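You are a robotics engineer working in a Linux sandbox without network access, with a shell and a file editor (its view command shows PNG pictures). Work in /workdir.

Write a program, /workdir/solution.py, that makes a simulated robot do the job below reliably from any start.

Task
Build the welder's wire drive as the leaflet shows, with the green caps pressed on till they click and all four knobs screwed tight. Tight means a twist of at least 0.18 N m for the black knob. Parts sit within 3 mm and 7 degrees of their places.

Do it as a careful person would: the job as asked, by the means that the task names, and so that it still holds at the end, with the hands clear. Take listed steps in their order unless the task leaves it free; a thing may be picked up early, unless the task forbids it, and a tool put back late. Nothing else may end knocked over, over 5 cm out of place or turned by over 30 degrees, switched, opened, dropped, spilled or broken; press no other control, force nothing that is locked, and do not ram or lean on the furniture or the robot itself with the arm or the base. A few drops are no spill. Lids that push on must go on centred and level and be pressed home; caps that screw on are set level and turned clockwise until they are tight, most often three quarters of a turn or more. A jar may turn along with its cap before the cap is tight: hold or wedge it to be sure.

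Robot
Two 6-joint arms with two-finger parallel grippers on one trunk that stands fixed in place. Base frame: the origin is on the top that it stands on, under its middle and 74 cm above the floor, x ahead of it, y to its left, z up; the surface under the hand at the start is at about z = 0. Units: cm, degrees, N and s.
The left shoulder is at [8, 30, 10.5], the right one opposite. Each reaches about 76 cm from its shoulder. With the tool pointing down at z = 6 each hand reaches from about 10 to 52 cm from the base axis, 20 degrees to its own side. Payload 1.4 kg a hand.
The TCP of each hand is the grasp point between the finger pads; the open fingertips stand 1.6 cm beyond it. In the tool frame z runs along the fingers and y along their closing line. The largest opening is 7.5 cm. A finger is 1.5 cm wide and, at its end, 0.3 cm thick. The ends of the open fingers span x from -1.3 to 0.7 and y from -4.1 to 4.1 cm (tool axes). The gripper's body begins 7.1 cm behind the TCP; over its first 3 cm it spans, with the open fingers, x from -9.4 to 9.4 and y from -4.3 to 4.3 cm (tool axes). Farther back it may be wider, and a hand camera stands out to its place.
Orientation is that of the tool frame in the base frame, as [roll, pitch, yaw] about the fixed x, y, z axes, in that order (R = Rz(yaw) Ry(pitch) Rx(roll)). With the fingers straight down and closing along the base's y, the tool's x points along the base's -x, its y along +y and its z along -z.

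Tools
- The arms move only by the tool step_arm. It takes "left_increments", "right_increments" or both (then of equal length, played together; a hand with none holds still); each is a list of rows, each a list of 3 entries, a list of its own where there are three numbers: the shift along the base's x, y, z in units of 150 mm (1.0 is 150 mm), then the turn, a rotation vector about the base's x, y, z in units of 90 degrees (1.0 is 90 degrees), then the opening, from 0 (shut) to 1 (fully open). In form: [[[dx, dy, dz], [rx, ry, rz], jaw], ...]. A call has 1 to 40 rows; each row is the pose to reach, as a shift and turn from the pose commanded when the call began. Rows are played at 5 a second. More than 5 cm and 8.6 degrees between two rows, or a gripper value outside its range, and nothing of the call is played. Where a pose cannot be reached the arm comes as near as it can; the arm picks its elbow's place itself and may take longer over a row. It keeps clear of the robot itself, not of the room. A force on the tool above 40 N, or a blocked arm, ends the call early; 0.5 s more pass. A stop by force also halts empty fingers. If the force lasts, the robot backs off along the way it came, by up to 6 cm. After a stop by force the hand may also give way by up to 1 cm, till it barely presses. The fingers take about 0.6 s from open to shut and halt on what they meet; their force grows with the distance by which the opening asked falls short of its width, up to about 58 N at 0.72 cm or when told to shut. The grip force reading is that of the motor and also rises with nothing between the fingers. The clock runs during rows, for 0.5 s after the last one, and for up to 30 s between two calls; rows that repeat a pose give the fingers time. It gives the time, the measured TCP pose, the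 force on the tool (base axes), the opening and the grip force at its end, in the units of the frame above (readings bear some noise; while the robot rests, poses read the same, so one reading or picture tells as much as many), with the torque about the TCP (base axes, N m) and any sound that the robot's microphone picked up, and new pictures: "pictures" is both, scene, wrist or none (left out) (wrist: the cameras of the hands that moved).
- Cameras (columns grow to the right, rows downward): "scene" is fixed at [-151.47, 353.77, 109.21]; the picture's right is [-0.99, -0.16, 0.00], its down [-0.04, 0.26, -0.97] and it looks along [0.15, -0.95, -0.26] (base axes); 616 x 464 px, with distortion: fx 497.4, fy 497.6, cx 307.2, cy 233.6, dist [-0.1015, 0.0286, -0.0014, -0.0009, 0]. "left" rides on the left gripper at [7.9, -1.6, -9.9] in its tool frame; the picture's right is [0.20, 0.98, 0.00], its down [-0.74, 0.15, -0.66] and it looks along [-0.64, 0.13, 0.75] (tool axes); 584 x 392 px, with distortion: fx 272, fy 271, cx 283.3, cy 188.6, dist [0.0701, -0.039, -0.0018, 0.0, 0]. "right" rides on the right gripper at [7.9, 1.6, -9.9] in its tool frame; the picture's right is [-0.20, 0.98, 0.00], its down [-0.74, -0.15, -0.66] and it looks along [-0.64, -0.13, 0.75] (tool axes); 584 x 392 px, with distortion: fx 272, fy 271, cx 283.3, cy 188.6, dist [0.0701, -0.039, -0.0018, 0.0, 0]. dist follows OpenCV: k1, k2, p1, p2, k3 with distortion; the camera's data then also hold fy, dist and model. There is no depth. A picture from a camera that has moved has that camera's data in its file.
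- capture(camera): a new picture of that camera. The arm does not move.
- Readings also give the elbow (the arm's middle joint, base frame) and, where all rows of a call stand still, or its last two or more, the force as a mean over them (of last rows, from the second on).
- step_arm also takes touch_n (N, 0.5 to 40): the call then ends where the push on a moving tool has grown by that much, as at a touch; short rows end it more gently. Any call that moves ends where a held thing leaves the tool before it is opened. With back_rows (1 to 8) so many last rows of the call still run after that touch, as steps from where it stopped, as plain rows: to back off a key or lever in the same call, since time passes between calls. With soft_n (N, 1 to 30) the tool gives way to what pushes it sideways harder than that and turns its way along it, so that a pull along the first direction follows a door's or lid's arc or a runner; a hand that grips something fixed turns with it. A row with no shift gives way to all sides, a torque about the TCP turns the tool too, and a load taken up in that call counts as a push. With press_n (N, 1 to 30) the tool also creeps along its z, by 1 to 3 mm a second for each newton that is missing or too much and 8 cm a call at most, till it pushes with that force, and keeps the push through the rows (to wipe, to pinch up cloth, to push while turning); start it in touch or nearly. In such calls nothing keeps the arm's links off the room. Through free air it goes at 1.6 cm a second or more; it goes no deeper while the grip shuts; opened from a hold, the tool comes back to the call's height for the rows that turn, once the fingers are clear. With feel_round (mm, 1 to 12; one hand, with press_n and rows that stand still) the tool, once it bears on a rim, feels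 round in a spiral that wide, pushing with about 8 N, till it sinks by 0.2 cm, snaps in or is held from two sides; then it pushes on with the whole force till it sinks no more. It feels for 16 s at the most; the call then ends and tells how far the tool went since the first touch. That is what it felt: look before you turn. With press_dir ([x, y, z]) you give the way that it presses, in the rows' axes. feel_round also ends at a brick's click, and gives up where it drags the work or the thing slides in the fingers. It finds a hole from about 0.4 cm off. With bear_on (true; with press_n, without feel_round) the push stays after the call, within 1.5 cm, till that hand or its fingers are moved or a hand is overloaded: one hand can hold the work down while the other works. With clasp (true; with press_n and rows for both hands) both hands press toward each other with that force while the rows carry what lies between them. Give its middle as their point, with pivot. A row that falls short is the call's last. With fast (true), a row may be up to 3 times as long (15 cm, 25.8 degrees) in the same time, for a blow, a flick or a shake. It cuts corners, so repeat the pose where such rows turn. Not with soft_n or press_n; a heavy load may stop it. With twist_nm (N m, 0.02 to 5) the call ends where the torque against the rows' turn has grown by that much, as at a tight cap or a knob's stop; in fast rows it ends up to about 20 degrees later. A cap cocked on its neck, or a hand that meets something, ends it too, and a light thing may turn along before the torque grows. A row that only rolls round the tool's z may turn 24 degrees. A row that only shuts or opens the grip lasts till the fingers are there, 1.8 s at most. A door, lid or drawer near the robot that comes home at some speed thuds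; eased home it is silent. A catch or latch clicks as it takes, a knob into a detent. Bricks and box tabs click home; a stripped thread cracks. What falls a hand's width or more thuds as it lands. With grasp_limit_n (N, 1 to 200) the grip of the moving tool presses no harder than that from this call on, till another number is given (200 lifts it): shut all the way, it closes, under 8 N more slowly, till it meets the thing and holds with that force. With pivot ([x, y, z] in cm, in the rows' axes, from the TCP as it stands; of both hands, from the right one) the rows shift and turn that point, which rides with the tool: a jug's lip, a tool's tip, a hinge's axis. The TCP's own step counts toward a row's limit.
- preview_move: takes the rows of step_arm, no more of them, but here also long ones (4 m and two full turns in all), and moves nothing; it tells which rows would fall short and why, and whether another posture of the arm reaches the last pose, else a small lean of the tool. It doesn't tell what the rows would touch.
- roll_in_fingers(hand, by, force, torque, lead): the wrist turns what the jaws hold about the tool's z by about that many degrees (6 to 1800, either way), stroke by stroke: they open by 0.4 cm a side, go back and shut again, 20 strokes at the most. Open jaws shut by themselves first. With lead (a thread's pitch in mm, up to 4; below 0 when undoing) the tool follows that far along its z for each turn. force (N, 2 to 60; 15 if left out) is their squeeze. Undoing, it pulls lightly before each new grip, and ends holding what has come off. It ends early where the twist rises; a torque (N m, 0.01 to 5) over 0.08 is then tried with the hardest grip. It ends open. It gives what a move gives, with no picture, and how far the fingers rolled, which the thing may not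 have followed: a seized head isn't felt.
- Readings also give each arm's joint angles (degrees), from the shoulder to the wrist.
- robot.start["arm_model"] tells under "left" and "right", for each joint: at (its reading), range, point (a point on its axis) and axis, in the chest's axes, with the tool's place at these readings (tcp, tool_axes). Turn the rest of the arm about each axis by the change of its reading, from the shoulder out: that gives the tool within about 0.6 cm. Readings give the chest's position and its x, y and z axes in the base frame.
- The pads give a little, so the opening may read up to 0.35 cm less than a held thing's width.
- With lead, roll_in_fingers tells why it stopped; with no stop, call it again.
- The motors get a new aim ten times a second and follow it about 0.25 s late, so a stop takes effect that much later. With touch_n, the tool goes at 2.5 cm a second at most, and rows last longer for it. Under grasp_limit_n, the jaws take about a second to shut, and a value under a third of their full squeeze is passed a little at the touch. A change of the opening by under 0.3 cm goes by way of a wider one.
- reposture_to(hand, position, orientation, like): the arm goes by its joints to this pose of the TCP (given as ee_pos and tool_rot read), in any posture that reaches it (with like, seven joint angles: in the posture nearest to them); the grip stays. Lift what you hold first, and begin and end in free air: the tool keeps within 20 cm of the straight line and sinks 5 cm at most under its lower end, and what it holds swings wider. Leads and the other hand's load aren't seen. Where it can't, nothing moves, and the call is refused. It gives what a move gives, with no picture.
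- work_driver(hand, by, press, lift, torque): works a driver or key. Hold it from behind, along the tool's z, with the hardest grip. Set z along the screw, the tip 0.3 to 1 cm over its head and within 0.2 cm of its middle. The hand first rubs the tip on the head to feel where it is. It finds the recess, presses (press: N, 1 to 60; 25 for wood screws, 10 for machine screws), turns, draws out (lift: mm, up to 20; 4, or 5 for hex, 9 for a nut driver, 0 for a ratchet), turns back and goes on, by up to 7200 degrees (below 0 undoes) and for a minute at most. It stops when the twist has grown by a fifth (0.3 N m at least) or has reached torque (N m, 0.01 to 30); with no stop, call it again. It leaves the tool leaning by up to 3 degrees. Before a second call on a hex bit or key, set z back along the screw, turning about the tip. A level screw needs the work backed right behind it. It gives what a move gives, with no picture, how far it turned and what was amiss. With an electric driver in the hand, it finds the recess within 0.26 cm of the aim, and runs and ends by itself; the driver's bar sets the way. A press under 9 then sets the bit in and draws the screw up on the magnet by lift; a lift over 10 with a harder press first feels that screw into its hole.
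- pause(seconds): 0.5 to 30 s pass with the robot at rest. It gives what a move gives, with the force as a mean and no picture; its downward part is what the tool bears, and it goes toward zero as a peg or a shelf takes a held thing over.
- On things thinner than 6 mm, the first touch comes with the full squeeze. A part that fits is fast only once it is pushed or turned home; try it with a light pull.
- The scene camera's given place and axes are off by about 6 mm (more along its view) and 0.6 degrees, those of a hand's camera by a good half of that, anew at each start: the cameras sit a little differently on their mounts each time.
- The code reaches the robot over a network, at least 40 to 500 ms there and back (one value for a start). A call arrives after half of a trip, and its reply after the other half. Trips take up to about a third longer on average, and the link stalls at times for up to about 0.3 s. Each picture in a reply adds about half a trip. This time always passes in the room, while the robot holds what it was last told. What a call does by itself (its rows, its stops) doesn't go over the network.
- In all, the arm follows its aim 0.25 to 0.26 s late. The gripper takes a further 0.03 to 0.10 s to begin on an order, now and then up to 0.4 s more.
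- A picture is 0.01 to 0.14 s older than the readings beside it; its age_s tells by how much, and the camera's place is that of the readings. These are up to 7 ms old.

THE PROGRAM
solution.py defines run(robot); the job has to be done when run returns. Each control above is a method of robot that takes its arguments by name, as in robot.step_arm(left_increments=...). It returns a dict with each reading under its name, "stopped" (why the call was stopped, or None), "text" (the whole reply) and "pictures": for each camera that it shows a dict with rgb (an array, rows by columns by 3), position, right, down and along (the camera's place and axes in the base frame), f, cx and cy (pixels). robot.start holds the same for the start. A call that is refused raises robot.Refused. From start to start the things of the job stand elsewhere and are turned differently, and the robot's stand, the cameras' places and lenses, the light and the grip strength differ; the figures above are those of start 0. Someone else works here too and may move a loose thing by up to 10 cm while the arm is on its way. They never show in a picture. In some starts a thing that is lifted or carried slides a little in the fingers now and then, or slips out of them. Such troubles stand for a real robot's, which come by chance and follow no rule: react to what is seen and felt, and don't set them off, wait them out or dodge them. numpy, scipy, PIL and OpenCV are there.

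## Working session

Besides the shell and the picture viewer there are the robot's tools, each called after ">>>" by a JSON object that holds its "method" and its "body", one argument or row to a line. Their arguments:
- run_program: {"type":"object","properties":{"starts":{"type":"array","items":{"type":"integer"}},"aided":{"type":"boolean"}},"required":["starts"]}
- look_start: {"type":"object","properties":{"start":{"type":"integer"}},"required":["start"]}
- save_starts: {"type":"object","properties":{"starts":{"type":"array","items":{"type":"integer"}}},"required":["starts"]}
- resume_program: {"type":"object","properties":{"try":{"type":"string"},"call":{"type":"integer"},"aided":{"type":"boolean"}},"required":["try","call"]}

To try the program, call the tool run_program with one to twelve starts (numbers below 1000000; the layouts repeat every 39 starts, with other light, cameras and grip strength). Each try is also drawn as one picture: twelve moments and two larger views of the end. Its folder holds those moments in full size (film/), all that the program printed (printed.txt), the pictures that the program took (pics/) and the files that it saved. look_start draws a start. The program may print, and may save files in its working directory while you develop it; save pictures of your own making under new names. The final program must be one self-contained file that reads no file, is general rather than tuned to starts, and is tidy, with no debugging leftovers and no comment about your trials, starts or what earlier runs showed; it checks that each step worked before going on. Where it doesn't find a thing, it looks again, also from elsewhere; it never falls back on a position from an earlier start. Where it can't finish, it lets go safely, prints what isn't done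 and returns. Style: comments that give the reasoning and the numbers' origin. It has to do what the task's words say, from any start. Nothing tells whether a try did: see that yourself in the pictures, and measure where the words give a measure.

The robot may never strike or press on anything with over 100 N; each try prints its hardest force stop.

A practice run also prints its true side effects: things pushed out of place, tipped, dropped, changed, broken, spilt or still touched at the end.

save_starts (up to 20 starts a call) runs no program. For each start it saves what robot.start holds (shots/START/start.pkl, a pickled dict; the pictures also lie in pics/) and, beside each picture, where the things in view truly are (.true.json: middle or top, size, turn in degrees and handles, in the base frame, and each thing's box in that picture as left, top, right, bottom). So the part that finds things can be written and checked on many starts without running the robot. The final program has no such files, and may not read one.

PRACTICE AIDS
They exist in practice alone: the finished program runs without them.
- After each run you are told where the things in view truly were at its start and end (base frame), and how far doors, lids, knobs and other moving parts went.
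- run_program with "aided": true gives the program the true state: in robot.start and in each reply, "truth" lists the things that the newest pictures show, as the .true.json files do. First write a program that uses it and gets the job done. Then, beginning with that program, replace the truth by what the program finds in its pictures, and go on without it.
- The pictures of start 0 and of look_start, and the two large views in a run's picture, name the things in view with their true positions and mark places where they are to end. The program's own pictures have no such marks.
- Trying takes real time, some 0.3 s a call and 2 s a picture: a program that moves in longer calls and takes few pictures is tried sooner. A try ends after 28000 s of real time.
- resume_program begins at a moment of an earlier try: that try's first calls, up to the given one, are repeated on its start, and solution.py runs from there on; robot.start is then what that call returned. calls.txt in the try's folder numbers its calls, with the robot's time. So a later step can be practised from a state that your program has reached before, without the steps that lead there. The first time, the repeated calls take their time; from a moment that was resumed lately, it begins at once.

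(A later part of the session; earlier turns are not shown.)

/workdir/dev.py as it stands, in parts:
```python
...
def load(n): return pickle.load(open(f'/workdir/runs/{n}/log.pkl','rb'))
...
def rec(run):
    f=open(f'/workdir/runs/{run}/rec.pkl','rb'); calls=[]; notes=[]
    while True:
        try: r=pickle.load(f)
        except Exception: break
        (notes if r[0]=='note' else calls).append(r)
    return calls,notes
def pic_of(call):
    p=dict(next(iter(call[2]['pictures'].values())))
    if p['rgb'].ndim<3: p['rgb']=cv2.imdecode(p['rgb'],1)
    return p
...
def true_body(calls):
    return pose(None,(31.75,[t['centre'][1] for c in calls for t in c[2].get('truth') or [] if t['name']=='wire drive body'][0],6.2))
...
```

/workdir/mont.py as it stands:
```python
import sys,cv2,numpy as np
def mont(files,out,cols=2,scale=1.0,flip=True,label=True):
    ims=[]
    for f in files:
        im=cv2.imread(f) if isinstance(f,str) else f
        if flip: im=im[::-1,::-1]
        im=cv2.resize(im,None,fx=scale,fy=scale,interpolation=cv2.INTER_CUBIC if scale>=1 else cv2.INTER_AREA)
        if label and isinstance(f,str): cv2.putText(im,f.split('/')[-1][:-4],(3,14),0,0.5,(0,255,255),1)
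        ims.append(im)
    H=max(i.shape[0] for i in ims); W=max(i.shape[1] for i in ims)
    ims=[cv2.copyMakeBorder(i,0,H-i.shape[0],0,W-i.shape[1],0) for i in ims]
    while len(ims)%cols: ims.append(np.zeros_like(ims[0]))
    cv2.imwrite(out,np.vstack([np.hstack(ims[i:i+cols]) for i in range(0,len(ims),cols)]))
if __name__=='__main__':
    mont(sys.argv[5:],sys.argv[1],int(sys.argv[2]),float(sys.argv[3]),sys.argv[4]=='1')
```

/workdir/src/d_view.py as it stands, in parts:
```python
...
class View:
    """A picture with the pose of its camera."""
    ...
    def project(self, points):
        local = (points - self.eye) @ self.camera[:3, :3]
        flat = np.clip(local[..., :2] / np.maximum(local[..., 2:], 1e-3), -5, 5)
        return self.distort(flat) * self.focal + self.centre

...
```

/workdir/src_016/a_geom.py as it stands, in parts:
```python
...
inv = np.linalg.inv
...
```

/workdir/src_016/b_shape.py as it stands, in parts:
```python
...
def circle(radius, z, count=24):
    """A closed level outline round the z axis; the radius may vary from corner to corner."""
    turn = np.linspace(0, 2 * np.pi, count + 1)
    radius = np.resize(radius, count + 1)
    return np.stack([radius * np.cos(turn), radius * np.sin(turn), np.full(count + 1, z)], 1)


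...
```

View /workdir/pics/m.png

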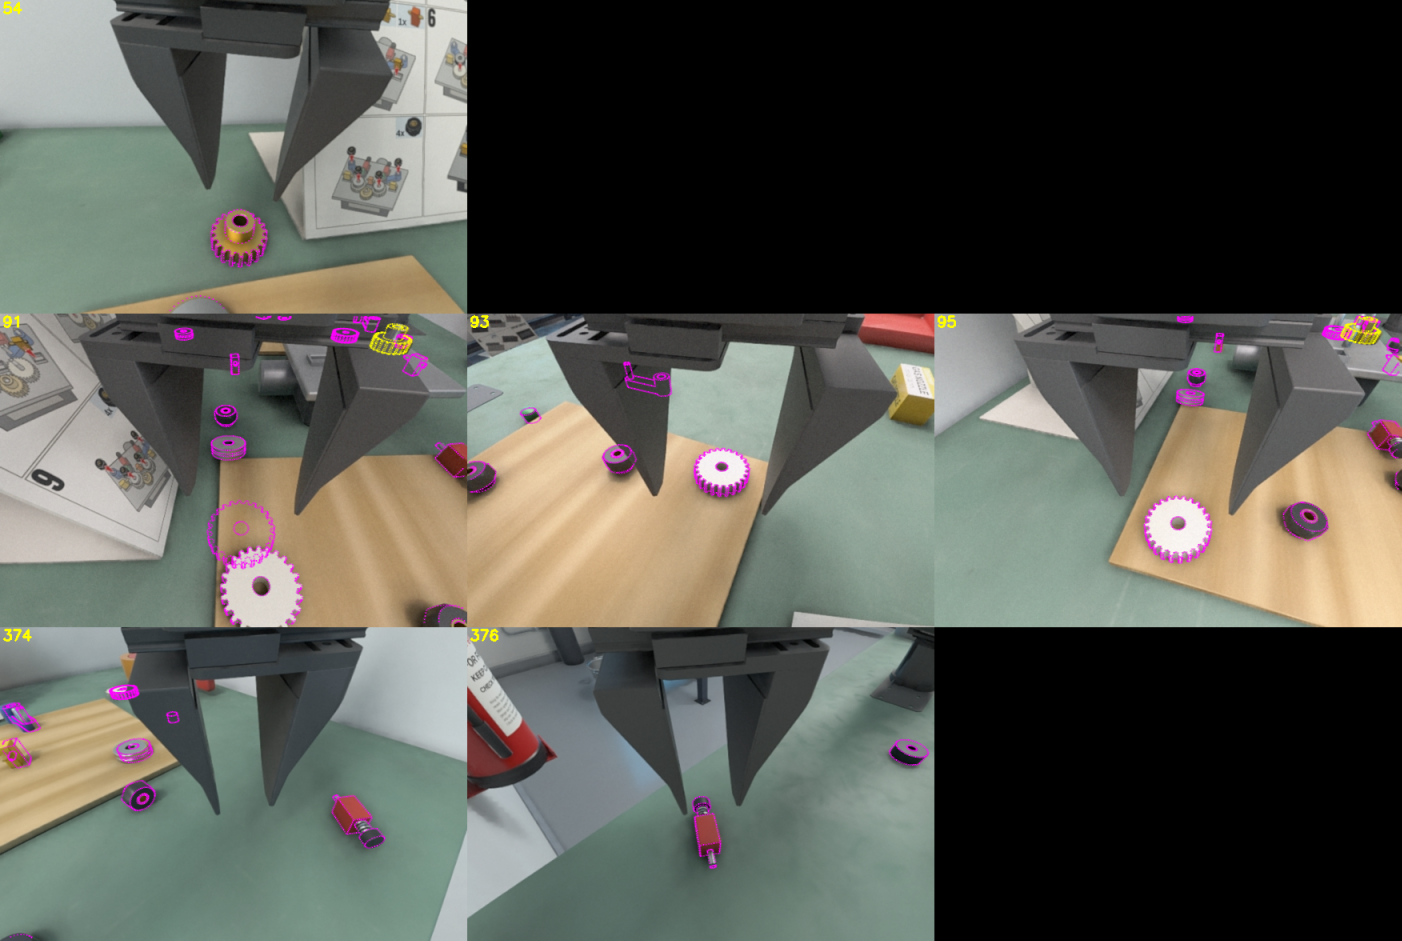

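```bash
cd /workdir && python - <<'E'
from dev import *
import json,collections
C=collections.Counter()
for f in glob.glob('shots/*/pics/*.true.json'):
    d=json.load(open(f)); d=d if isinstance(d,list) else next(v for v in d.values() if isinstance(v,list))
    for t in d:
        if t['name']=='leaflet': C[(tuple(t['size']),t['yaw'],round(t['centre'][0]))]+=1
print(C)
ims=[]
for run,n in (('019_start13',91),('019_start24',54),('016_start19',728)):
    calls,notes=rec(run); TB=true_body(calls); d=[d for _,t,d in notes if t=='notice' and d['n']==n][0]; L=[t for c in calls[:n] for t in c[2].get('truth') or [] if t['name']=='leaflet'][-1]
    p=pic_of(calls[n]); v=View(p,TB@inv(d['body'])@d['camera']); im=p['rgb'][...,::-1].copy(); x0=L['centre'][0]-L['size'][1]/2; hw=L['size'][0]/2
    for sl,col in ((0,(0,0,255)),(15,(0,255,0)),(30,(255,0,0))):
        for s in (1,-1):
            for z in np.arange(0,26,.5): cv2.circle(im,tuple(v.project(np.array([x0+z*np.tan(np.radians(sl)),L['centre'][1]+s*hw,z])).astype(int).tolist()),1,col,-1)
    ims.append(im[::-1,::-1].copy())
mont(ims,'pics/m.png',3,1,False)
E
```

```text
Counter({((42.0, 19.3, 26.5), -90.0, 62): 33, ((42.0, 19.3, 26.5), -91.0, 63): 6, ((42.0, 19.3, 26.5), -89.0, 62): 3, ((42.0, 19.3, 26.5), -87.0, 62): 3, ((42.0, 19.3, 26.5), -92.0, 63): 3, ((42.0, 19.3, 26.5), -93.0, 62): 3, ((42.0, 19.3, 26.5), -90.0, 61): 3, ((42.0, 19.3, 26.5), -90.0, 63): 3})Traceback (most recent call last):
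  File "<stdin>", line 11, in <module>
  File "/workdir/dev.py", line 75, in true_body
    return pose(None,(31.75,[t['centre'][1] for c in calls for t in c[2].get('truth') or [] if t['name']=='wire drive body'][0],6.2))
                            ~~~~~~~~~~~~~~~~~~~~~~~~~~~~~~~~~~~~~~~~~~~~~~~~~~~~~~~~~~~~~~~~~~~~~~~~~~~~~~~~~~~~~~~~~~~~~~~~^^^
IndexError: list index out of range
```

View /workdir/pics/m.png

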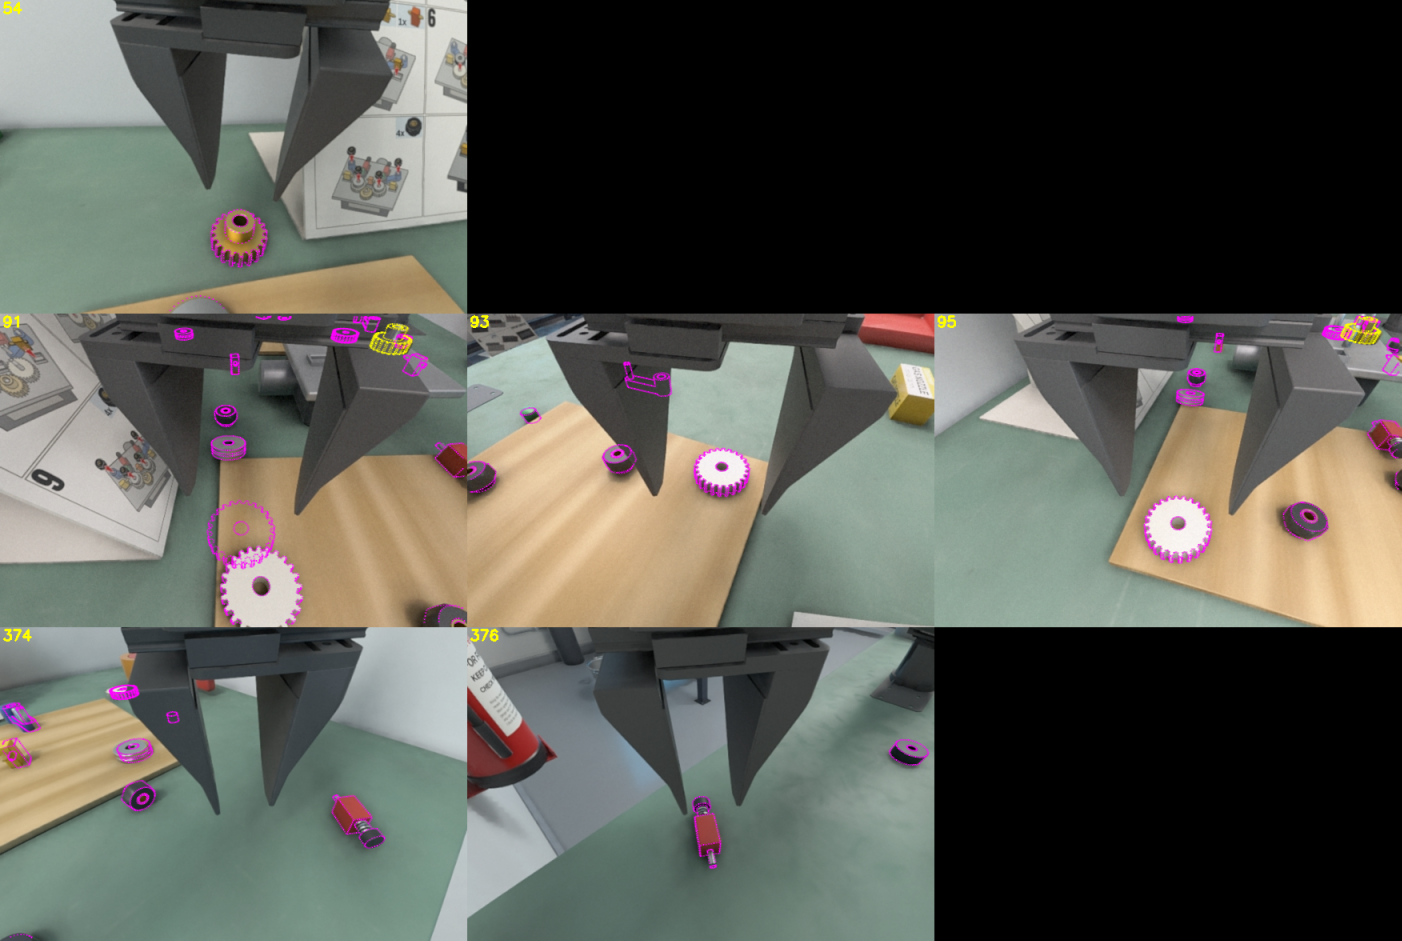

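```bash
cd /workdir && wc -l src/*.py && cat src/g_bench.py
```

```text
   157 src/a_geom.py
    88 src/b_shape.py
   159 src/c_models.py
   207 src/d_view.py
   229 src/e_arm.py
   146 src/f_find.py
   240 src/g_bench.py
    84 src/h_ways.py
   172 src/i_grasps.py
   126 src/j_job.py
    34 src/k_seats.py
   299 src/l_fitter.py
    90 src/m_run.py
    36 src/x_basic.py
    70 src/x_dev.py
     6 src/x_full.py
    16 src/x_probe.py
    16 src/x_rub.py
     7 src/x_run10.py
    18 src/x_run11.py
    59 src/x_run12.py
    39 src/x_run13.py
    51 src/x_run8.py
    17 src/x_run9.py
  2366 total


# ----------------------------------------------------------------------------
# The bench: a map of the bare table, the drive's body and the parts.
# ----------------------------------------------------------------------------
BOARD_HEIGHT = 0.9
PLATE_REACH = BODY.corners.max(0)
CELL = 0.4
CELLS = grid(np.arange(-40, 85, CELL), np.arange(-110, 110, CELL), [0])[:, :, 0]


def depth_in(mask):
    """How far each cell lies inside the mask, in cm; below 0 outside."""
    inside, outside = (cv2.distanceTransform(side.astype(np.uint8), cv2.DIST_L2, 5) for side in (mask, ~mask))
    return CELL * np.clip(np.where(mask, inside - 0.5, 0.5 - outside), -200, 200)


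def cells_round(points):
    """The cells in the hull of these points."""
    return painted(CELLS.shape[1::-1], [(points - CELLS[0, 0])[:, 1::-1] / CELL])


def cell_of(points):
    index = np.clip(np.round((points - CELLS[0, 0])[..., :2] / CELL), 0, np.array(CELLS.shape[:2]) - 1).astype(int)
    return index[..., 0], index[..., 1]


class Floor:
    """What has been seen of the table. Whatever has not been seen bare is taken for an obstacle."""

    def __init__(self):
        self.mat, self.wood, self.looked, self.hunch = np.zeros((4, *CELLS.shape[:2]), np.float32)
        self.bare = np.zeros(CELLS.shape[:2], bool)
        self.unknown = ~self.bare
        self.board = self.blocked = self.tall = self.beyond = depth_in(self.bare)

    def enter(self, view, colours):
        strong = grown(opened((colours > GREY) & (colours < HIDDEN), 4), 8)  # fringes of these may pass for wood
        bare = opened(colours <= WOOD, 3) & ~strong
        colours = np.where(bare | (colours == HIDDEN), colours, GREY)
        distance = np.linalg.norm(CELLS - view.eye, axis=2)
        near = (distance < 60) & ((CELLS - view.eye) @ view.camera[:3, 2] > 0.55 * distance)
        low, high = (view.sample(colours, CELLS[near] + z * Z, HIDDEN) for z in (0, BOARD_HEIGHT))
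        weight = (35 / distance[near]) ** 4  # near pictures are both sharper and better placed
        self.mat[near] += weight * ((low == MAT) | (high == MAT))
        self.wood[near] += weight * ((low == WOOD) & (high == WOOD))
        self.looked[near] += np.minimum(weight, 1.5) * (low != HIDDEN)
        self.bare[near] |= low == MAT

    def digest(self, home, explained):
        """Turn the votes into distance maps. `home` is the robot's own room; `explained` cells bear known things."""
        numbers, areas = patches(opened(self.wood > self.mat, 2))
        board = np.zeros_like(self.bare)
        for number in np.unique(numbers[areas * CELL ** 2 > 120]):
            board |= cells_round(CELLS[numbers == number])
        self.board = depth_in(opened(board & (self.wood >= self.mat), 1))
        free = self.bare | (self.board > -1.2) & ((self.wood > 0) | (self.board < 0)) | explained
        free = patches(free)[1] * CELL ** 2 > 100
        self.unknown = opened(~free, 1)
        self.blocked = depth_in(opened(~free, 3))
        self.tall = depth_in(opened(~(free | home), 3))
        self.beyond = depth_in(~cells_round(CELLS[opened(free & self.bare, 6) | home]))

    def suspect(self, point):
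        """Something has gone from there, so the table round it is worth a new look."""
        near = np.exp(-(np.linalg.norm((CELLS - point)[..., :2], axis=2) / 14) ** 2)
        self.hunch = self.hunch / 2 + near
        self.looked *= np.where(near > 0.05, 0, 0.7)

    def height(self, point):
        return BOARD_HEIGHT * (self.board[cell_of(point)] > 0)

    def above_ground(self, points, margin=0.0):
        """The distance to the table and to the boards, which are taken to be wider by the margin."""
        return np.minimum(points[..., 2], np.maximum(-self.board[cell_of(points)] - margin, points[..., 2] - BOARD_HEIGHT))

    def from_obstacles(self, points):
        """The distance to all unknown ground, which is taken to rise from its rim at 60 degrees, like the leaflet.

        In the robot's own room nothing is taller than 11 cm, or the hands could not have started there.
        Beyond all the table seen there may be a wall.
        """
        cell, z = cell_of(points), points[..., 2]
        low, tall = (np.maximum(-depth[cell], 0.5 * (z - 1.5) - 0.87 * depth[cell]) for depth in (self.blocked, self.tall))
        return np.minimum(np.minimum(np.maximum(low, z - 11), tall), -self.beyond[cell])


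class Bench:
    def __init__(self, arms):
        self.arms, self.floor = arms, Floor()
        self.body, self.loose, self.built = None, [], []
        self.mishaps = []  # tool poses at which something went wrong

    def things(self, but=None):
        """The (shape, pose) of all known things."""
        body = [] if self.body is None else [(BODY, self.body), (HOUSING, self.body)]
        return body + [(part.shape, part.T) for part in self.loose + self.built if part is not but]

    def lose(self, part):
        if part in self.loose:
            self.loose.remove(part)
        self.floor.suspect(part.middle)

    def blockers(self, arm, view, but=None):
        return arm.blockers(view) + [(shape, T, -0.05) for shape, T in self.things(but)]

    def digest(self):
        # The robot's room reaches as far as its hands stand at the start, and as wide as they are when rolled.
        home = np.vstack([apply(arm.calibration.stand, arm.model.base + box((-35, 44), (-12, 12), [0])) for arm in self.arms])
        explained = cells_round(apply(self.body, box((-11, 13), (-13, 13), [0])))
        for part in self.loose:
            explained |= cells_round(part.middle + circle(part.shape.radius + 0.8, 0))
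        self.floor.digest(cells_round(home), explained)

    def clearance(self, points, but=None, reach=4.0):
        """The distance from each point to all but the ground and the robot, exact up to `reach`."""
        flat = points.reshape(-1, 3)
        clear = self.floor.from_obstacles(flat)
        low, high = flat.min(0), flat.max(0)
        for shape, T in self.things(but):
            middle = apply(T, shape.middle)
            if norm(np.clip(middle, low, high) - middle) < shape.radius + reach:
                local = apply(inv(T), flat)
                near = (abs(local - shape.middle) < shape.corners.max(0) - shape.middle + reach).all(1)
                clear[near] = np.minimum(clear[near], shape.distance(local[near]))
        return clear.reshape(points.shape[:-1])

    def ground(self, view, pixel, height, on_plate=False):
        """Where a pixel's ray meets something `height` above the plate, or above a board or the table."""
        level = PLATE_HEIGHT + 0.3 if on_plate else self.floor.height(view.at_height(pixel, BOARD_HEIGHT / 2 + height))
        return view.at_height(pixel, level + height)

    def lies(self, view, pixel, kind, on_plate):
        """All ways in which such a part can lie at that pixel: flat, or tipped over the edge of a board."""
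        shape = SHAPES[kind]
        for rest in rests(kind):
            height = apply(rest, shape.middle)[2]
            point = self.ground(view, pixel, height, on_plate)
            stands = [pose(None, point - height * Z)]
            if abs(self.floor.board[cell_of(point)] + shape.radius / 2) < shape.radius / 2 + 0.8:
                around = circle(1.5, 0, 8)[:-1]
                tip = rot(unit(np.cross(self.floor.board[cell_of(point + around)] @ around, Z)), min(42 / shape.radius, 28))
                stands.append(pose(tip, view.at_height(pixel, height + 0.5) - height * tip[:, 2]))
            step = 360 if kind in ROUND and abs(rest[2, 2]) > 0.9 else 15
            for stand in stands:
                yield from stand @ spins(step, 180 if kind == "orange" and abs(rest[2, 2]) > 0.9 else 360) @ rest

    def measure(self, arm, view, part, but=None, shift=0.2, turn=7.0):
        """Fit a part's edges. Its distance is the most doubtful; it can lean only at a board's edge or on the body."""
        uneven = abs(self.floor.board[cell_of(part.middle)]) < part.shape.radius + 0.8 or part.on_body
        lean = turn if uneven else 1.0
        spin = 10 * part.T[:3, 2] * (part.kind == "knob")
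        spread = np.c_[spread_of(shift, (lean, lean, turn)), np.r_[0.3 * unit(part.middle - view.eye), 0, 0, 0], np.r_[0, 0, 0, spin]]
        return view.fit(part.shape, part.T, spread, self.blockers(arm, view, but or part))

    def settle(self, view, part):
        """A part's size gives its distance to 0.35 cm, the ground under it to 0.15. Weigh the two, if it lies flat."""
        rest, middle = rests(part.kind)[part.rest], part.middle
        up, ray = part.T[:3, :3] @ rest[2, :3], middle - view.eye
        bottom = middle[2] - apply(rest, part.shape.middle)[2]
        at_edge = abs(self.floor.board[cell_of(middle)]) < 1
        above = bottom - (BOARD_HEIGHT * (bottom > BOARD_HEIGHT / 2) if at_edge else self.floor.height(middle))
        if angle(up, Z) < 6 and abs(above) < 0.8:
            part.T = shifted(turned(part.T, swing(up, Z), middle), -0.75 * above * ray / ray[2])

    def identify(self, arm, blob, kinds, known, on_plate):
        """The part that best explains a blob, or None. Silhouettes make a short list; edges decide."""
        view, best = blob.view, []
        guesses = [(*blob.overlap(kind, T), kind, T) for kind in kinds for T in self.lies(view, blob.pixel, kind, on_plate)]
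        guesses.sort(key=lambda guess: -guess[0])
        for score, pixel, kind, T in itertools.takewhile(lambda guess: guess[0] > max(0.55, guesses[0][0] - 0.15), guesses):
            part = Part(kind, T, score=score)
            rivals = [other for other in best if other.kind == kind and other.rest == part.rest]
            apart = 0 if kind in ROUND and abs(T[2, 2]) > 0.8 else 25
            if len(rivals) < 2 + 2 * (kind in ("orange", "yellow", "knob")) and all(gap(other.T, T)[1] > apart for other in rivals):
                part.T = shifted(T, view.at_height(pixel, part.middle[2]) - part.middle)
                best.append(part)
        best += [Part(known.kind, known.T)] if known else []
        for part in best:
            match = self.measure(arm, view, part, known)
            part.T, part.distance = match.T, norm(part.middle - view.eye)
            part.score = blob.odds(part, match)
            self.settle(view, part)
        return max((part for part in best if part.score > 0), key=lambda part: part.score, default=None)

    def notice(self, arm, view, anew=None):
        """Bring the map and the loose parts up to date from a picture. The part `anew` is measured in any case."""
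        hidden = view.silhouette(*arm.fingers(view)[:2])
        for part in self.built + [arm.held] * bool(arm.held):
            hidden |= view.silhouette(part.shape, part.T)
        seen = view.colours(grown(hidden, 5))
        plate = view.silhouette(BODY, self.body)
        on_table = np.where(grown(plate | view.silhouette(HOUSING, self.body), 3) & (seen == GREY), HIDDEN, seen)
        on_body, light = np.where(grown(~plate, 3), on_table, seen), lightness(view, seen)
        self.floor.enter(view, on_table)
        self.digest()
        taken = np.zeros_like(hidden)

        def confirm(family, own):
            """Forget known parts whose place is bare, and pass over those that have been seen better before."""
            for part in [part for part in self.loose if part.kind in family[1] and not part.on_body]:
                area, distance = view.silhouette(part.shape, part.T), norm(part.middle - view.eye)
                shown = view.shows(apply(part.T, part.shape.corners), [(BULK, self.body, 0)]).mean()
                if shown < 0.8 or np.mean(seen[area] != HIDDEN) < 0.7:
                    continue
                if distance < 1.3 * part.distance + 15 and own[grown(area, 3)].mean() < 0.08:
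                    self.lose(part)
                elif distance > 0.8 * part.distance and own[area].mean() > 0.45 and part is not anew:
                    taken[grown(area, 2)] = True

        def discover(family, own, thinnest):
            """Find out what the blobs of this mask are."""
            for pixel, half in thick_points(own):
                bare = np.mean(on_table[painted(view.size, [pixel + circle(2 * half + 6, 0)[:, :2]]) & ~own] <= WOOD)
                on_plate = bare < 0.25 and (abs(apply(inv(self.body), self.ground(view, pixel, 0.8, True))) < PLATE_REACH).all()
                point = self.ground(view, pixel, 0.8, on_plate)
                if (taken[int(pixel[1]), int(pixel[0])] or norm(point - view.eye) > 52
                        or not thinnest < half / view.scale(point) < 3.3 or bare < 0.25 and not on_plate):
                    continue
                known = min((part for part in self.loose if part.kind in family[1]
                             and norm(np.cross(part.middle - point, view.rays(pixel))) < part.shape.radius + 0.7),
                            key=lambda part: norm(part.middle - point), default=None)
                # Grey parts are round, and may touch other grey things in the picture.
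                blob = Blob(view, on_body if on_plate else on_table, own, pixel, half * (1.5 if GREY in family[0] else 9), point)
                found = self.identify(arm, blob, likely_kinds(view, light, family[1], pixel, half), known, on_plate)
                if found and all(norm(found.middle - part.middle) > 1.5 for part in self.built):
                    taken[grown(view.silhouette(found.shape, found.T), 2)] = True
                    if known is None:
                        self.loose.append(found)
                    elif found.distance < 1.2 * known.distance or known is anew or norm(found.middle - known.middle) > 1.5:
                        known.kind, known.T, known.distance, known.score = found.kind, found.T, found.distance, found.score

        for family in FAMILIES:
            mask = family_mask(on_table, family) & ~taken
            confirm(family, mask)
            discover(family, mask, 0.35)
        # Black parts stand out from the leaflet and the plate only by being darker, and their undersides mirror the mat.
        black = np.isin(on_body, (GREY, YELLOW, BRASS)) & (light < 0.8) | (on_body <= WOOD) & (light < 0.36)
        discover(FAMILY["knob"], family_mask(np.where(black, GREY, MAT), FAMILY["knob"]) & ~taken, 0.65)
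        self.digest()
```

```bash
cd /workdir && cat src/l_fitter.py src/m_run.py
```

```text
# ----------------------------------------------------------------------------
# Handling the parts.
# ----------------------------------------------------------------------------
LIFT = 1.2  # a part waits this far above its post or frame
GRIP = 40  # N; at this the pads slip on a knob at about 0.4 N m, which spares its thread
KNOB_OPENING = 3.7


class Fitter(Scout):
    def route(self, part, seat):
        return Route(self.bench, self.arms, part, seat.pose(self.bench.body), seat.entry + LIFT)

    @contextlib.contextmanager
    def attempt(self, tool):
        """If the work inside goes wrong, later plans shy away from this tool pose."""
        try:
            yield
        except Trouble:
            self.bench.mishaps.append(tool)
            raise

    def approach(self, part, seat, route):
        """Bring a hand over a part and look, until the part lies as the plan took it to. Gives the route and the grasp."""
        bench = self.bench
        for _ in range(4):
            if route.cost == np.inf:
                raise Trouble(f"there is no way to take the {part.kind}")
            arm, before, planned = route.arm, part.T, part.T @ route.hold
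            with self.attempt(planned):
                self.travel(arm, arm.calibration.inverse(backed(planned, HOVER)), route.opening)
                view = arm.look()
                if part.on_body:
                    match = bench.measure(arm, view, part)
                    part.T = match.T if match.support > 0.3 else before
                else:
                    bench.notice(arm, view, anew=part)
                if part.T is before:
                    bench.lose(part)
                if part.T is before or part.kind != seat.kind:
                    raise Trouble(f"the {seat.kind} is not where it was")
            grasp = min(part.T @ likenesses(part.kind) @ route.hold, key=lambda tool: gap(tool, planned)[1])
            log('approach', part.kind, part.middle, part.rest, arm.name, f'cost {route.cost:.1f} lean {angle(grasp[:3, 2], -Z):.0f} score {part.score:.1f}', np.array(gap(grasp, planned)), route.stop is not None, true_error(self, part))
            if np.less(gap(grasp, planned), (0.9, 10)).all():
                return route, grasp
            route = self.route(part, seat)
        raise Trouble(f"the {part.kind} looks different each time")

    def pick(self, part, route, grasp):
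        arm = route.arm
        reached = arm.reach(backed(grasp, 1.8), 0.25) and arm.reach(grasp, 0.13) and gap(arm.tool, grasp)[0] < 0.5
        log('  at grasp', apply(inv(grasp), arm.tool[:3, 3]))
        if reached:
            arm.grip(0, grasp_limit_n=GRIP)
        if not reached or not -0.7 < arm.width - route.width < 0.3:
            arm.grip(route.opening)
            arm.slide(backed(grasp, HOVER))
            raise Trouble(f"the fingers missed the {part.kind}")
        arm.held, arm.hold = part, inv(part.T) @ grasp @ pose(None, apply(inv(grasp), arm.tool[:3, 3]) * [1, 0, 1])
        self.bench.loose.remove(part)
        arm.slide(shifted(grasp, max(PLATE_HEIGHT + POST_TOP + 0.6 - part.T[2, 3], 1.5) * Z) if part.on_body
                  else shifted(backed(grasp, HOVER - 1.5), 1.5 * Z))
        self.measure_hold(arm, arm.look(), 0.2)

    def measure_hold(self, arm, view, doubt=0.08):
        """Fit the part in the fingers: as it was, and as if it had slid along the pads and turned between them."""
        part, T = arm.held, inv(arm.hold)
        view = view.seen_from(arm.mount)
        spin = spread_of(0, 1, T[:3, :3] @ part.shape.middle)[:, 3:] @ T[:3, 2] * (7 if part.kind in ROUND else 10 * doubt)
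        kept, slid = (view.fit(part.shape, T, np.c_[spread, spin], [arm.fingers(view)])
                      for spread in (spread_of((doubt, 0.04, doubt), 3 * doubt), spread_of((0.5, 0.04, 0.5), (1.5, 15, 1.5))))
        match = slid if slid.support > kept.support + 0.08 else kept  # more freedom alone gains less than that
        log('  hold', f'w {arm.width:.2f} sup {kept.support:.2f} {slid.support:.2f}', apply(match.T, part.shape.middle) - apply(T, part.shape.middle), rotvec(match.T @ inv(T)))
        SPY.note('hold', dict(n=SPY.n, kind=part.kind, T0=T, T=match.T, mount=arm.mount, w=arm.width, h=arm.name, sup=match.support))
        if match.support < 0.2 or arm.width < 0.5:
            raise Trouble(f"the {part.kind} is not in the fingers as it should be")
        arm.hold, part.T = inv(match.T), arm.tool @ match.T

    def let_go(self, arm, away, extra=0.8):
        part, tool = arm.held, arm.tool
        part.T, arm.held = tool @ inv(arm.hold), None
        self.bench.loose.append(part)
        arm.slide(shifted(tool, -0.1 * Z))  # or the hand would spring to its command as it opens
        arm.grip(arm.width + extra)
        for _ in range(3):
            if arm.slide(shifted(tool, away), 0.8) and gap(arm.tool, shifted(tool, away))[0] < 0.8:
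                break
        arm.follow([arm.raised(arm.aim, 2)])

    def set_down(self, arm, drop):
        """Set the held part down on the table, with the tool at about this pose."""
        with self.attempt(drop):
            self.travel(arm, arm.calibration.inverse(shifted(drop, 3 * Z)))
            with contextlib.suppress(Trouble):
                self.measure_hold(arm, arm.look())
            corners = apply(drop @ inv(arm.hold), arm.held.shape.corners)
            drop = shifted(drop, (self.bench.floor.height(corners.mean(0)) - corners[:, 2].min()) * Z)
            arm.reach(shifted(drop, Z), 0.3)
            arm.slide(shifted(drop, -0.3 * Z), 0.4)
            log('  set down', (arm.tool @ inv(arm.hold))[:3, 3], arm.tool[:3, 3] - drop[:3, 3], arm.reading('wrist_force'))
            if gap(arm.tool, drop)[0] > 1:
                arm.slide(shifted(drop, 4 * Z))
                raise Trouble(f"the {arm.held.kind} does not get down to the table")
        self.let_go(arm, -3 * drop[:3, 2], 1.5)

    def put_away(self, arm):
        """Get a part that cannot be put in as it is held back onto the table."""
        part = arm.held
        poses, numbers = places(self.bench, [arm], part)
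        options = [stance(self.bench, arm, part, T, arm.hold, arm.width, 3) for T in poses]
        for n in np.argsort([option[0] + HOP * bool(number) for option, number in zip(options, numbers)])[:4]:
            if arm.held and options[n][0] < np.inf:
                with contextlib.suppress(Trouble):
                    self.set_down(arm, options[n][1])

    def watch_body(self, arm, view):
        """Find the body in a picture. It stands loose, so a misfit beyond the arm's errors means that it has been moved."""
        bench = self.bench
        borne = [part for part in bench.built + bench.loose if part.on_body]

        def fit(T, spread):
            blockers = [(part.shape, T @ inv(bench.body) @ part.T, 0.1) for part in borne]
            return view.fit(BODY, T, spread, blockers + arm.blockers(view))

        match = fit(bench.body, spread_of(0.2, 0.5, bench.body[:3, 3] - view.eye))
        if match.support < 0.36:  # a right fit finds half of the edges, a wrong one a sixth
            wide = spread_of((1.3, 1.3, 0.1), (0.3, 0.3, 7))
            guesses = [fit(shifted(bench.body, offset), wide) for offset in box(range(-9, 10, 3), range(-9, 10, 3), [0])]
            match = fit(max(guesses + [match], key=lambda guess: (guess.support - 0.2) * guess.length).T, wide / 3)
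        log('  body', f'sup {match.support:.2f}', match.T[:3, 3] - bench.body[:3, 3], rotvec(match.T @ inv(bench.body)))
        if match.support < 0.3:
            raise Trouble("the body does not show as it should")
        if gap(match.T, bench.body)[0] > 0.8 or abs(rotvec(match.T @ inv(bench.body))[2]) > 1.2:
            log('BODY MOVED')
            move = pose(rot(Z, heading(match.T[:3, 0])), [*match.T[:2, 3], PLATE_HEIGHT]) @ inv(bench.body)
            bench.body = move @ bench.body
            for part in borne:
                part.T = move @ part.T
        self.learn(arm, view, match)

    def sight(self, arm, seat):
        """Take a picture over the body. Gives the view and the seat's pose as this arm has to aim for it."""
        bench, view = self.bench, arm.look()
        if arm.held:
            self.measure_hold(arm, view)
        self.watch_body(arm, view)
        if arm.held:
            arm.held.T = view.camera @ inv(arm.hold @ arm.mount)
            log('  part', apply(inv(seat.pose(bench.body)), arm.held.T[:3, 3]), f'tilt {angle(arm.held.T[:3, 2], Z):.1f}', true_error(self, arm.held))
        if seat.on:
            carrier = seat.on.part
            spread = spread_of((0.02, 0.02, 0.01), (0.1, 0.1, 1.5), carrier.middle - carrier.T[:3, 3])
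            found = view.fit(carrier.shape, carrier.T, spread, bench.blockers(arm, view, carrier))
            log('  carrier', f'sup {found.support:.2f} len {found.length:.0f}', apply(inv(seat.on.pose(bench.body)) @ found.T, 5.5 * X) - 5.5 * X)
            carrier.T = found.T
        SPY.note('sight', dict(n=SPY.n, camera=view.camera, mount=arm.mount, w=arm.width, h=arm.name, body=bench.body, seat=(seat.kind, seat.pose(bench.body)), held=arm.held and arm.held.T, built=[(p.kind, p.T) for p in bench.built]))
        return view, arm.tool @ arm.mount @ inv(view.camera) @ seat.pose(bench.body)

    def lower(self, arm, tool, seat):
        """Lower the held part until the tool has this pose. Where it bears on a rim before that, rub it in."""
        def height():
            return arm.tool[2, 3] - tool[2, 3]

        arm.reach(shifted(tool, (seat.entry + 0.4) * Z), 0.07)
        log('  above', arm.tool[:3, 3] - tool[:3, 3])
        # Once on its pin, a pressure roller is drawn back, or it might come to sit on the steel roller's rim.
        wanted, rubs, aside = height(), 0, 0.35 * self.bench.body[:3, 0] * (seat.kind == "roller")
        while wanted > 0:
            if aside.any() and height() < seat.entry - 0.4:
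                arm.shift(aside)
                aside = 0 * aside
            step = 1.2 if wanted > 1.0 else wanted + 0.4
            arm.shift(-step * Z)
            wanted -= step
            log('  down', f'{wanted:.2f}', arm.tool[:3, 3] - tool[:3, 3], arm.reading('wrist_force'))
            if height() > max(wanted + 0.55, 0.28):
                rubs += 1
                if rubs > 3 or not arm.rub():
                    return False
                log('  felt', arm.tool[:3, 3] - tool[:3, 3], arm.reading('wrist_force'), rotvec(arm.tool @ inv(tool)))
                wanted = max(height(), 0.01)
                arm.slide(pose(tool[:3, :3], arm.tool[:3, 3]))
        return True

    def stays_down(self, arm):
        """Whether the held part stands a pull of about 4 N, as a knob does once its thread has caught. 7 N would tip the body."""
        start = arm.tool
        arm.slide(shifted(start, 0.9 * Z), 0.3, rest=2)
        risen = arm.tool[2, 3] - start[2, 3]
        log('  pull', f'{risen:.2f}', arm.reading('wrist_force'))
        arm.slide(shifted(start, -0.3 * Z), 0.4)
        return risen < 0.4

    def fit_in(self, arm, seat):
        """Take the held part to its seat, put it in, and look whether it sits right."""
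        bench, part, lift = self.bench, arm.held, seat.entry + LIFT
        cost, tool, _ = stance(bench, arm, part, shifted(seat.pose(bench.body), 0.3 * Z), arm.hold, arm.width, lift - 0.4, fussy=True)
        if cost == np.inf:
            raise Trouble(f"the {part.kind} cannot be put in as it is held")
        log('fit_in', f'cost {cost:.1f} lean {angle(tool[:3, 2], -Z):.0f}', arm.calibration.inverse(tool).round())
        with self.attempt(tool):
            self.travel(arm, arm.calibration.inverse(shifted(tool, (lift - 0.3) * Z)))
            for _ in range(3):
                tool = nearest(part.kind, self.sight(arm, seat)[1], arm.tool @ inv(arm.hold)) @ arm.hold
                self.lower(arm, tool, seat)
                view, _ = self.sight(arm, seat)
                if view.across(part.T[:3, 3], seat.pose(bench.body)[:3, 3]) < 0.25 and gap(part.T, seat.pose(bench.body))[0] < 0.5:
                    break
                if seat.kind == "knob" and self.stays_down(arm):
                    break
                arm.reach(shifted(tool, lift * Z), 0.3)
            else:
                raise Trouble(f"the {part.kind} does not go in")
            self.let_go(arm, min(lift, 2.5) * Z)
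            self.check(arm, part, seat)
        bench.loose.remove(part)
        bench.built.append(part)
        seat.part, seat.done = part, seat.kind not in ("cap", "knob")

    def check(self, arm, part, seat):
        """Look whether a part sits in its seat."""
        view, _ = self.sight(arm, seat)
        goal = part.T = nearest(part.kind, seat.pose(self.bench.body), part.T)
        match = self.bench.measure(arm, view, part, shift=0.15, turn=5)
        off = view.across(apply(match.T, part.shape.middle), part.middle)
        turn = gap(match.T, nearest(part.kind, goal, match.T))[1]
        log('  RESULT', part.kind, f'sup {match.support:.2f} off {off:.2f} turn {turn:.1f}', true_error(self, part))
        if match.support < 0.2 or off > 0.25 or turn > 7:
            part.T = match.T
            raise Trouble(f"the {part.kind} does not sit right")

    def press_home(self, seat):
        """Push on a cap with shut fingers until it clicks. The arm gives way by a cm for each 6 N, so this ends near 25 N."""
        cap, clicks, options = seat.part, self.link.clicks, []
        for arm, pitch in itertools.product(self.arms, range(-21, 22, 7)):
            # Of leaning fingers, the lower corner goes on the cap's middle.
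            hold = pose(rot(Y, pitch) @ DOWN, cap.shape.corners.max(0) * Z) @ pose(None, (np.clip(pitch / 30, -0.45, 0.45), 0, -TIP))
            options.append((*stance(self.bench, arm, cap, cap.T, hold, 0, 1.5, fussy=True)[:2], arm))
        cost, tool, arm = min(options, key=lambda option: option[0])
        if cost == np.inf:
            raise Trouble("no hand can press the cap")
        with self.attempt(tool):
            self.travel(arm, arm.calibration.inverse(shifted(tool, 1.5 * Z)), 0.1)
        tool = shifted(tool, self.sight(arm, seat)[1][:3, 3] - cap.T[:3, 3])
        arm.reach(shifted(tool, 0.5 * Z))
        for _ in range(5):
            if self.link.clicks > clicks or not arm.shift(-Z):
                break
            log('  press', arm.tool[:3, 3] - tool[:3, 3], arm.reading('wrist_force'))
        arm.shift(-0.5 * Z)
        arm.slide(shifted(tool, 1.5 * Z))
        arm.follow([arm.raised(arm.aim, 2)], 3)
        self.check(arm, cap, seat)

    def tighten(self, seat):
        """Screw a knob down, stroke by stroke, until it stands a twist of about 0.3 N m."""
        def lag():
            """How far the hand's roll trails its command: 0.7 degrees for friction, and 1 more for each 0.13 N m."""
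            return rotvec(arm.model.forward(arm.joints) @ inv(arm.model.forward(arm.aim)))[2]

        def stands_twist():
            for n in range(1, 7):
                arm.slide(turned(tools[0], rot(Z, -3.5 * n), tools[0][:3, 3]))
                log('    twist', f'{lag():.1f}', arm.reading('torque')[2], arm.reading('finger_force'))
                if lag() > 3.0 or lag() < 1.2:
                    break
            return lag() > 3.0

        arm, tools = stroke(self.bench, self.arms, seat.part, KNOB_OPENING)
        log('tighten', arm.name, 8 * len(tools), f'lean {angle(tools[0][:3, 2], -Z):.0f}')
        self.travel(arm, arm.raised(arm.calibration.inverse(tools[0]), 2.8), KNOB_OPENING)
        self.sight(arm, seat)
        # A command 0.5 cm too low pushes with 3 N, so that the thread bites.
        back, forth = arm.calibration.inverse(tools), arm.calibration.inverse(shifted(tools, -0.5 * Z))
        arm.follow([back[0]])
        arm.reach(tools[0])
        turns, stiff, tight = 0, False, False
        while turns < 10 and not tight:  # the thread has about six turns
            arm.grip(0, grasp_limit_n=GRIP if turns < 7.5 else 1.5 * GRIP)
            if abs(arm.width - 2.6) > 0.4:
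                break
            tight = stiff and stands_twist()
            if not tight:
                begin = np.argmin(abs(back[:, 5] - arm.aim[5]))
                stiff = not arm.play(forth[begin:], twist_nm=0.3) or lag() > 1.4
            end = np.argmin(abs(back[:, 5] - arm.joints[5]))
            turns += end / 45
            log('   stroke', f'{turns:.2f} lag {lag():.1f}', arm.tool[:3, 3] - tools[end][:3, 3], arm.reading('wrist_force'), arm.reading('torque')[2])
            arm.slide(arm.tool)
            arm.grip(KNOB_OPENING)
            if not tight:
                arm.play(back[end::-1])
        arm.follow([arm.raised(arm.aim, 4)], KNOB_OPENING)
        if not tight:
            raise Trouble("the knob does not get tight")
        seat.T[2, 3] = THREAD_END
        self.check(arm, seat.part, seat)
        seat.done = True


# ----------------------------------------------------------------------------
# The job.
# ----------------------------------------------------------------------------
class Job(Fitter):
    def __init__(self, robot):
        super().__init__(robot)
        self.seats = leaflet()

    def fetchable(self, kind):
        """The loose parts of a kind, searched for if none is known. One that lies on the body has to come off first."""
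        for n in range(40):
            parts = [part for part in self.bench.loose if part.kind == kind]
            if parts:
                return [part for part in parts if part.on_body] or parts
            log('search', kind)
            self.search(kind, (18, 30) if n % 2 else (24, 40))
        return []

    def advance(self, parts, seats):
        """Bring one of these parts to one of these seats, or a stop nearer to it."""
        options = [(self.route(part, seat), part, seat) for part in parts for seat in seats]
        route, part, seat = min(options, key=lambda option: option[0].cost + HOP * option[1].failures)
        try:
            if route.cost == np.inf:
                around = part.middle + np.vstack([circle(radius, 0) for radius in (0, 4, 8)])
                self.look_at(around, np.ones(len(around)), (18, 34))
            route, grasp = self.approach(part, seat, route)
            with self.attempt(grasp):
                self.pick(part, route, grasp)
        except Trouble:
            part.failures += 1
            if part.failures % 3 == 0:  # it may never have been there; if it is, a search finds it again
                self.bench.lose(part)
            raise
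        if route.stop is None:
            self.fit_in(route.arm, seat)
        else:
            self.set_down(route.arm, route.drop)

    def empty_hands(self):
        for arm in self.arms:
            if arm.held:
                arm.grip(0)
                if arm.width > 0.5:
                    self.put_away(arm)
                else:
                    arm.held.T = arm.tool @ inv(arm.hold)
                    log('LOST', arm.held.kind, arm.held.middle)
                    self.bench.lose(arm.held)
                    arm.held = None

    def open_seats(self):
        """The open seats of the leaflet's first unfinished step. A pop does not tell which cap came off, so it opens all."""
        caps = [seat for seat in self.seats if seat.kind == "cap" and seat.part]
        for seat in caps:
            seat.done = self.link.clicks >= len(caps)
        seats = [seat for seat in self.seats if not seat.done]
        return [seat for seat in seats if seat.kind == seats[0].kind]

    def build(self):
        if self.bench.body is None:
            self.get_bearings()
        log('SURVEY', [a.name for a in self.arms], self.missing(), len(self.bench.loose), SPY.npic)
        tries = dict.fromkeys(KIT, 0)
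        while seats := self.open_seats():
            save_state(self)
            kind, filled = seats[0].kind, [seat for seat in seats if seat.part]
            tries[kind] += 1
            if tries[kind] > 12 * KIT[kind]:
                raise Trouble(f"too much went wrong with a {kind}")
            parts = [] if filled else self.fetchable(kind)
            if not filled and not parts:
                raise Trouble(f"no {kind} can be found")
            try:
                if filled:
                    seat = min(filled, key=lambda seat: (seat.fastenings, -self.bench.built.index(seat.part)))
                    seat.fastenings += 1
                    (self.press_home if kind == "cap" else self.tighten)(seat)
                else:
                    self.advance(parts, seats)
            except Trouble as trouble:
                log('TROUBLE', trouble)
                self.empty_hands()

    def withdraw(self):
        self.empty_hands()
        for arm in self.bench.arms:
            self.travel(arm, PARK)
```

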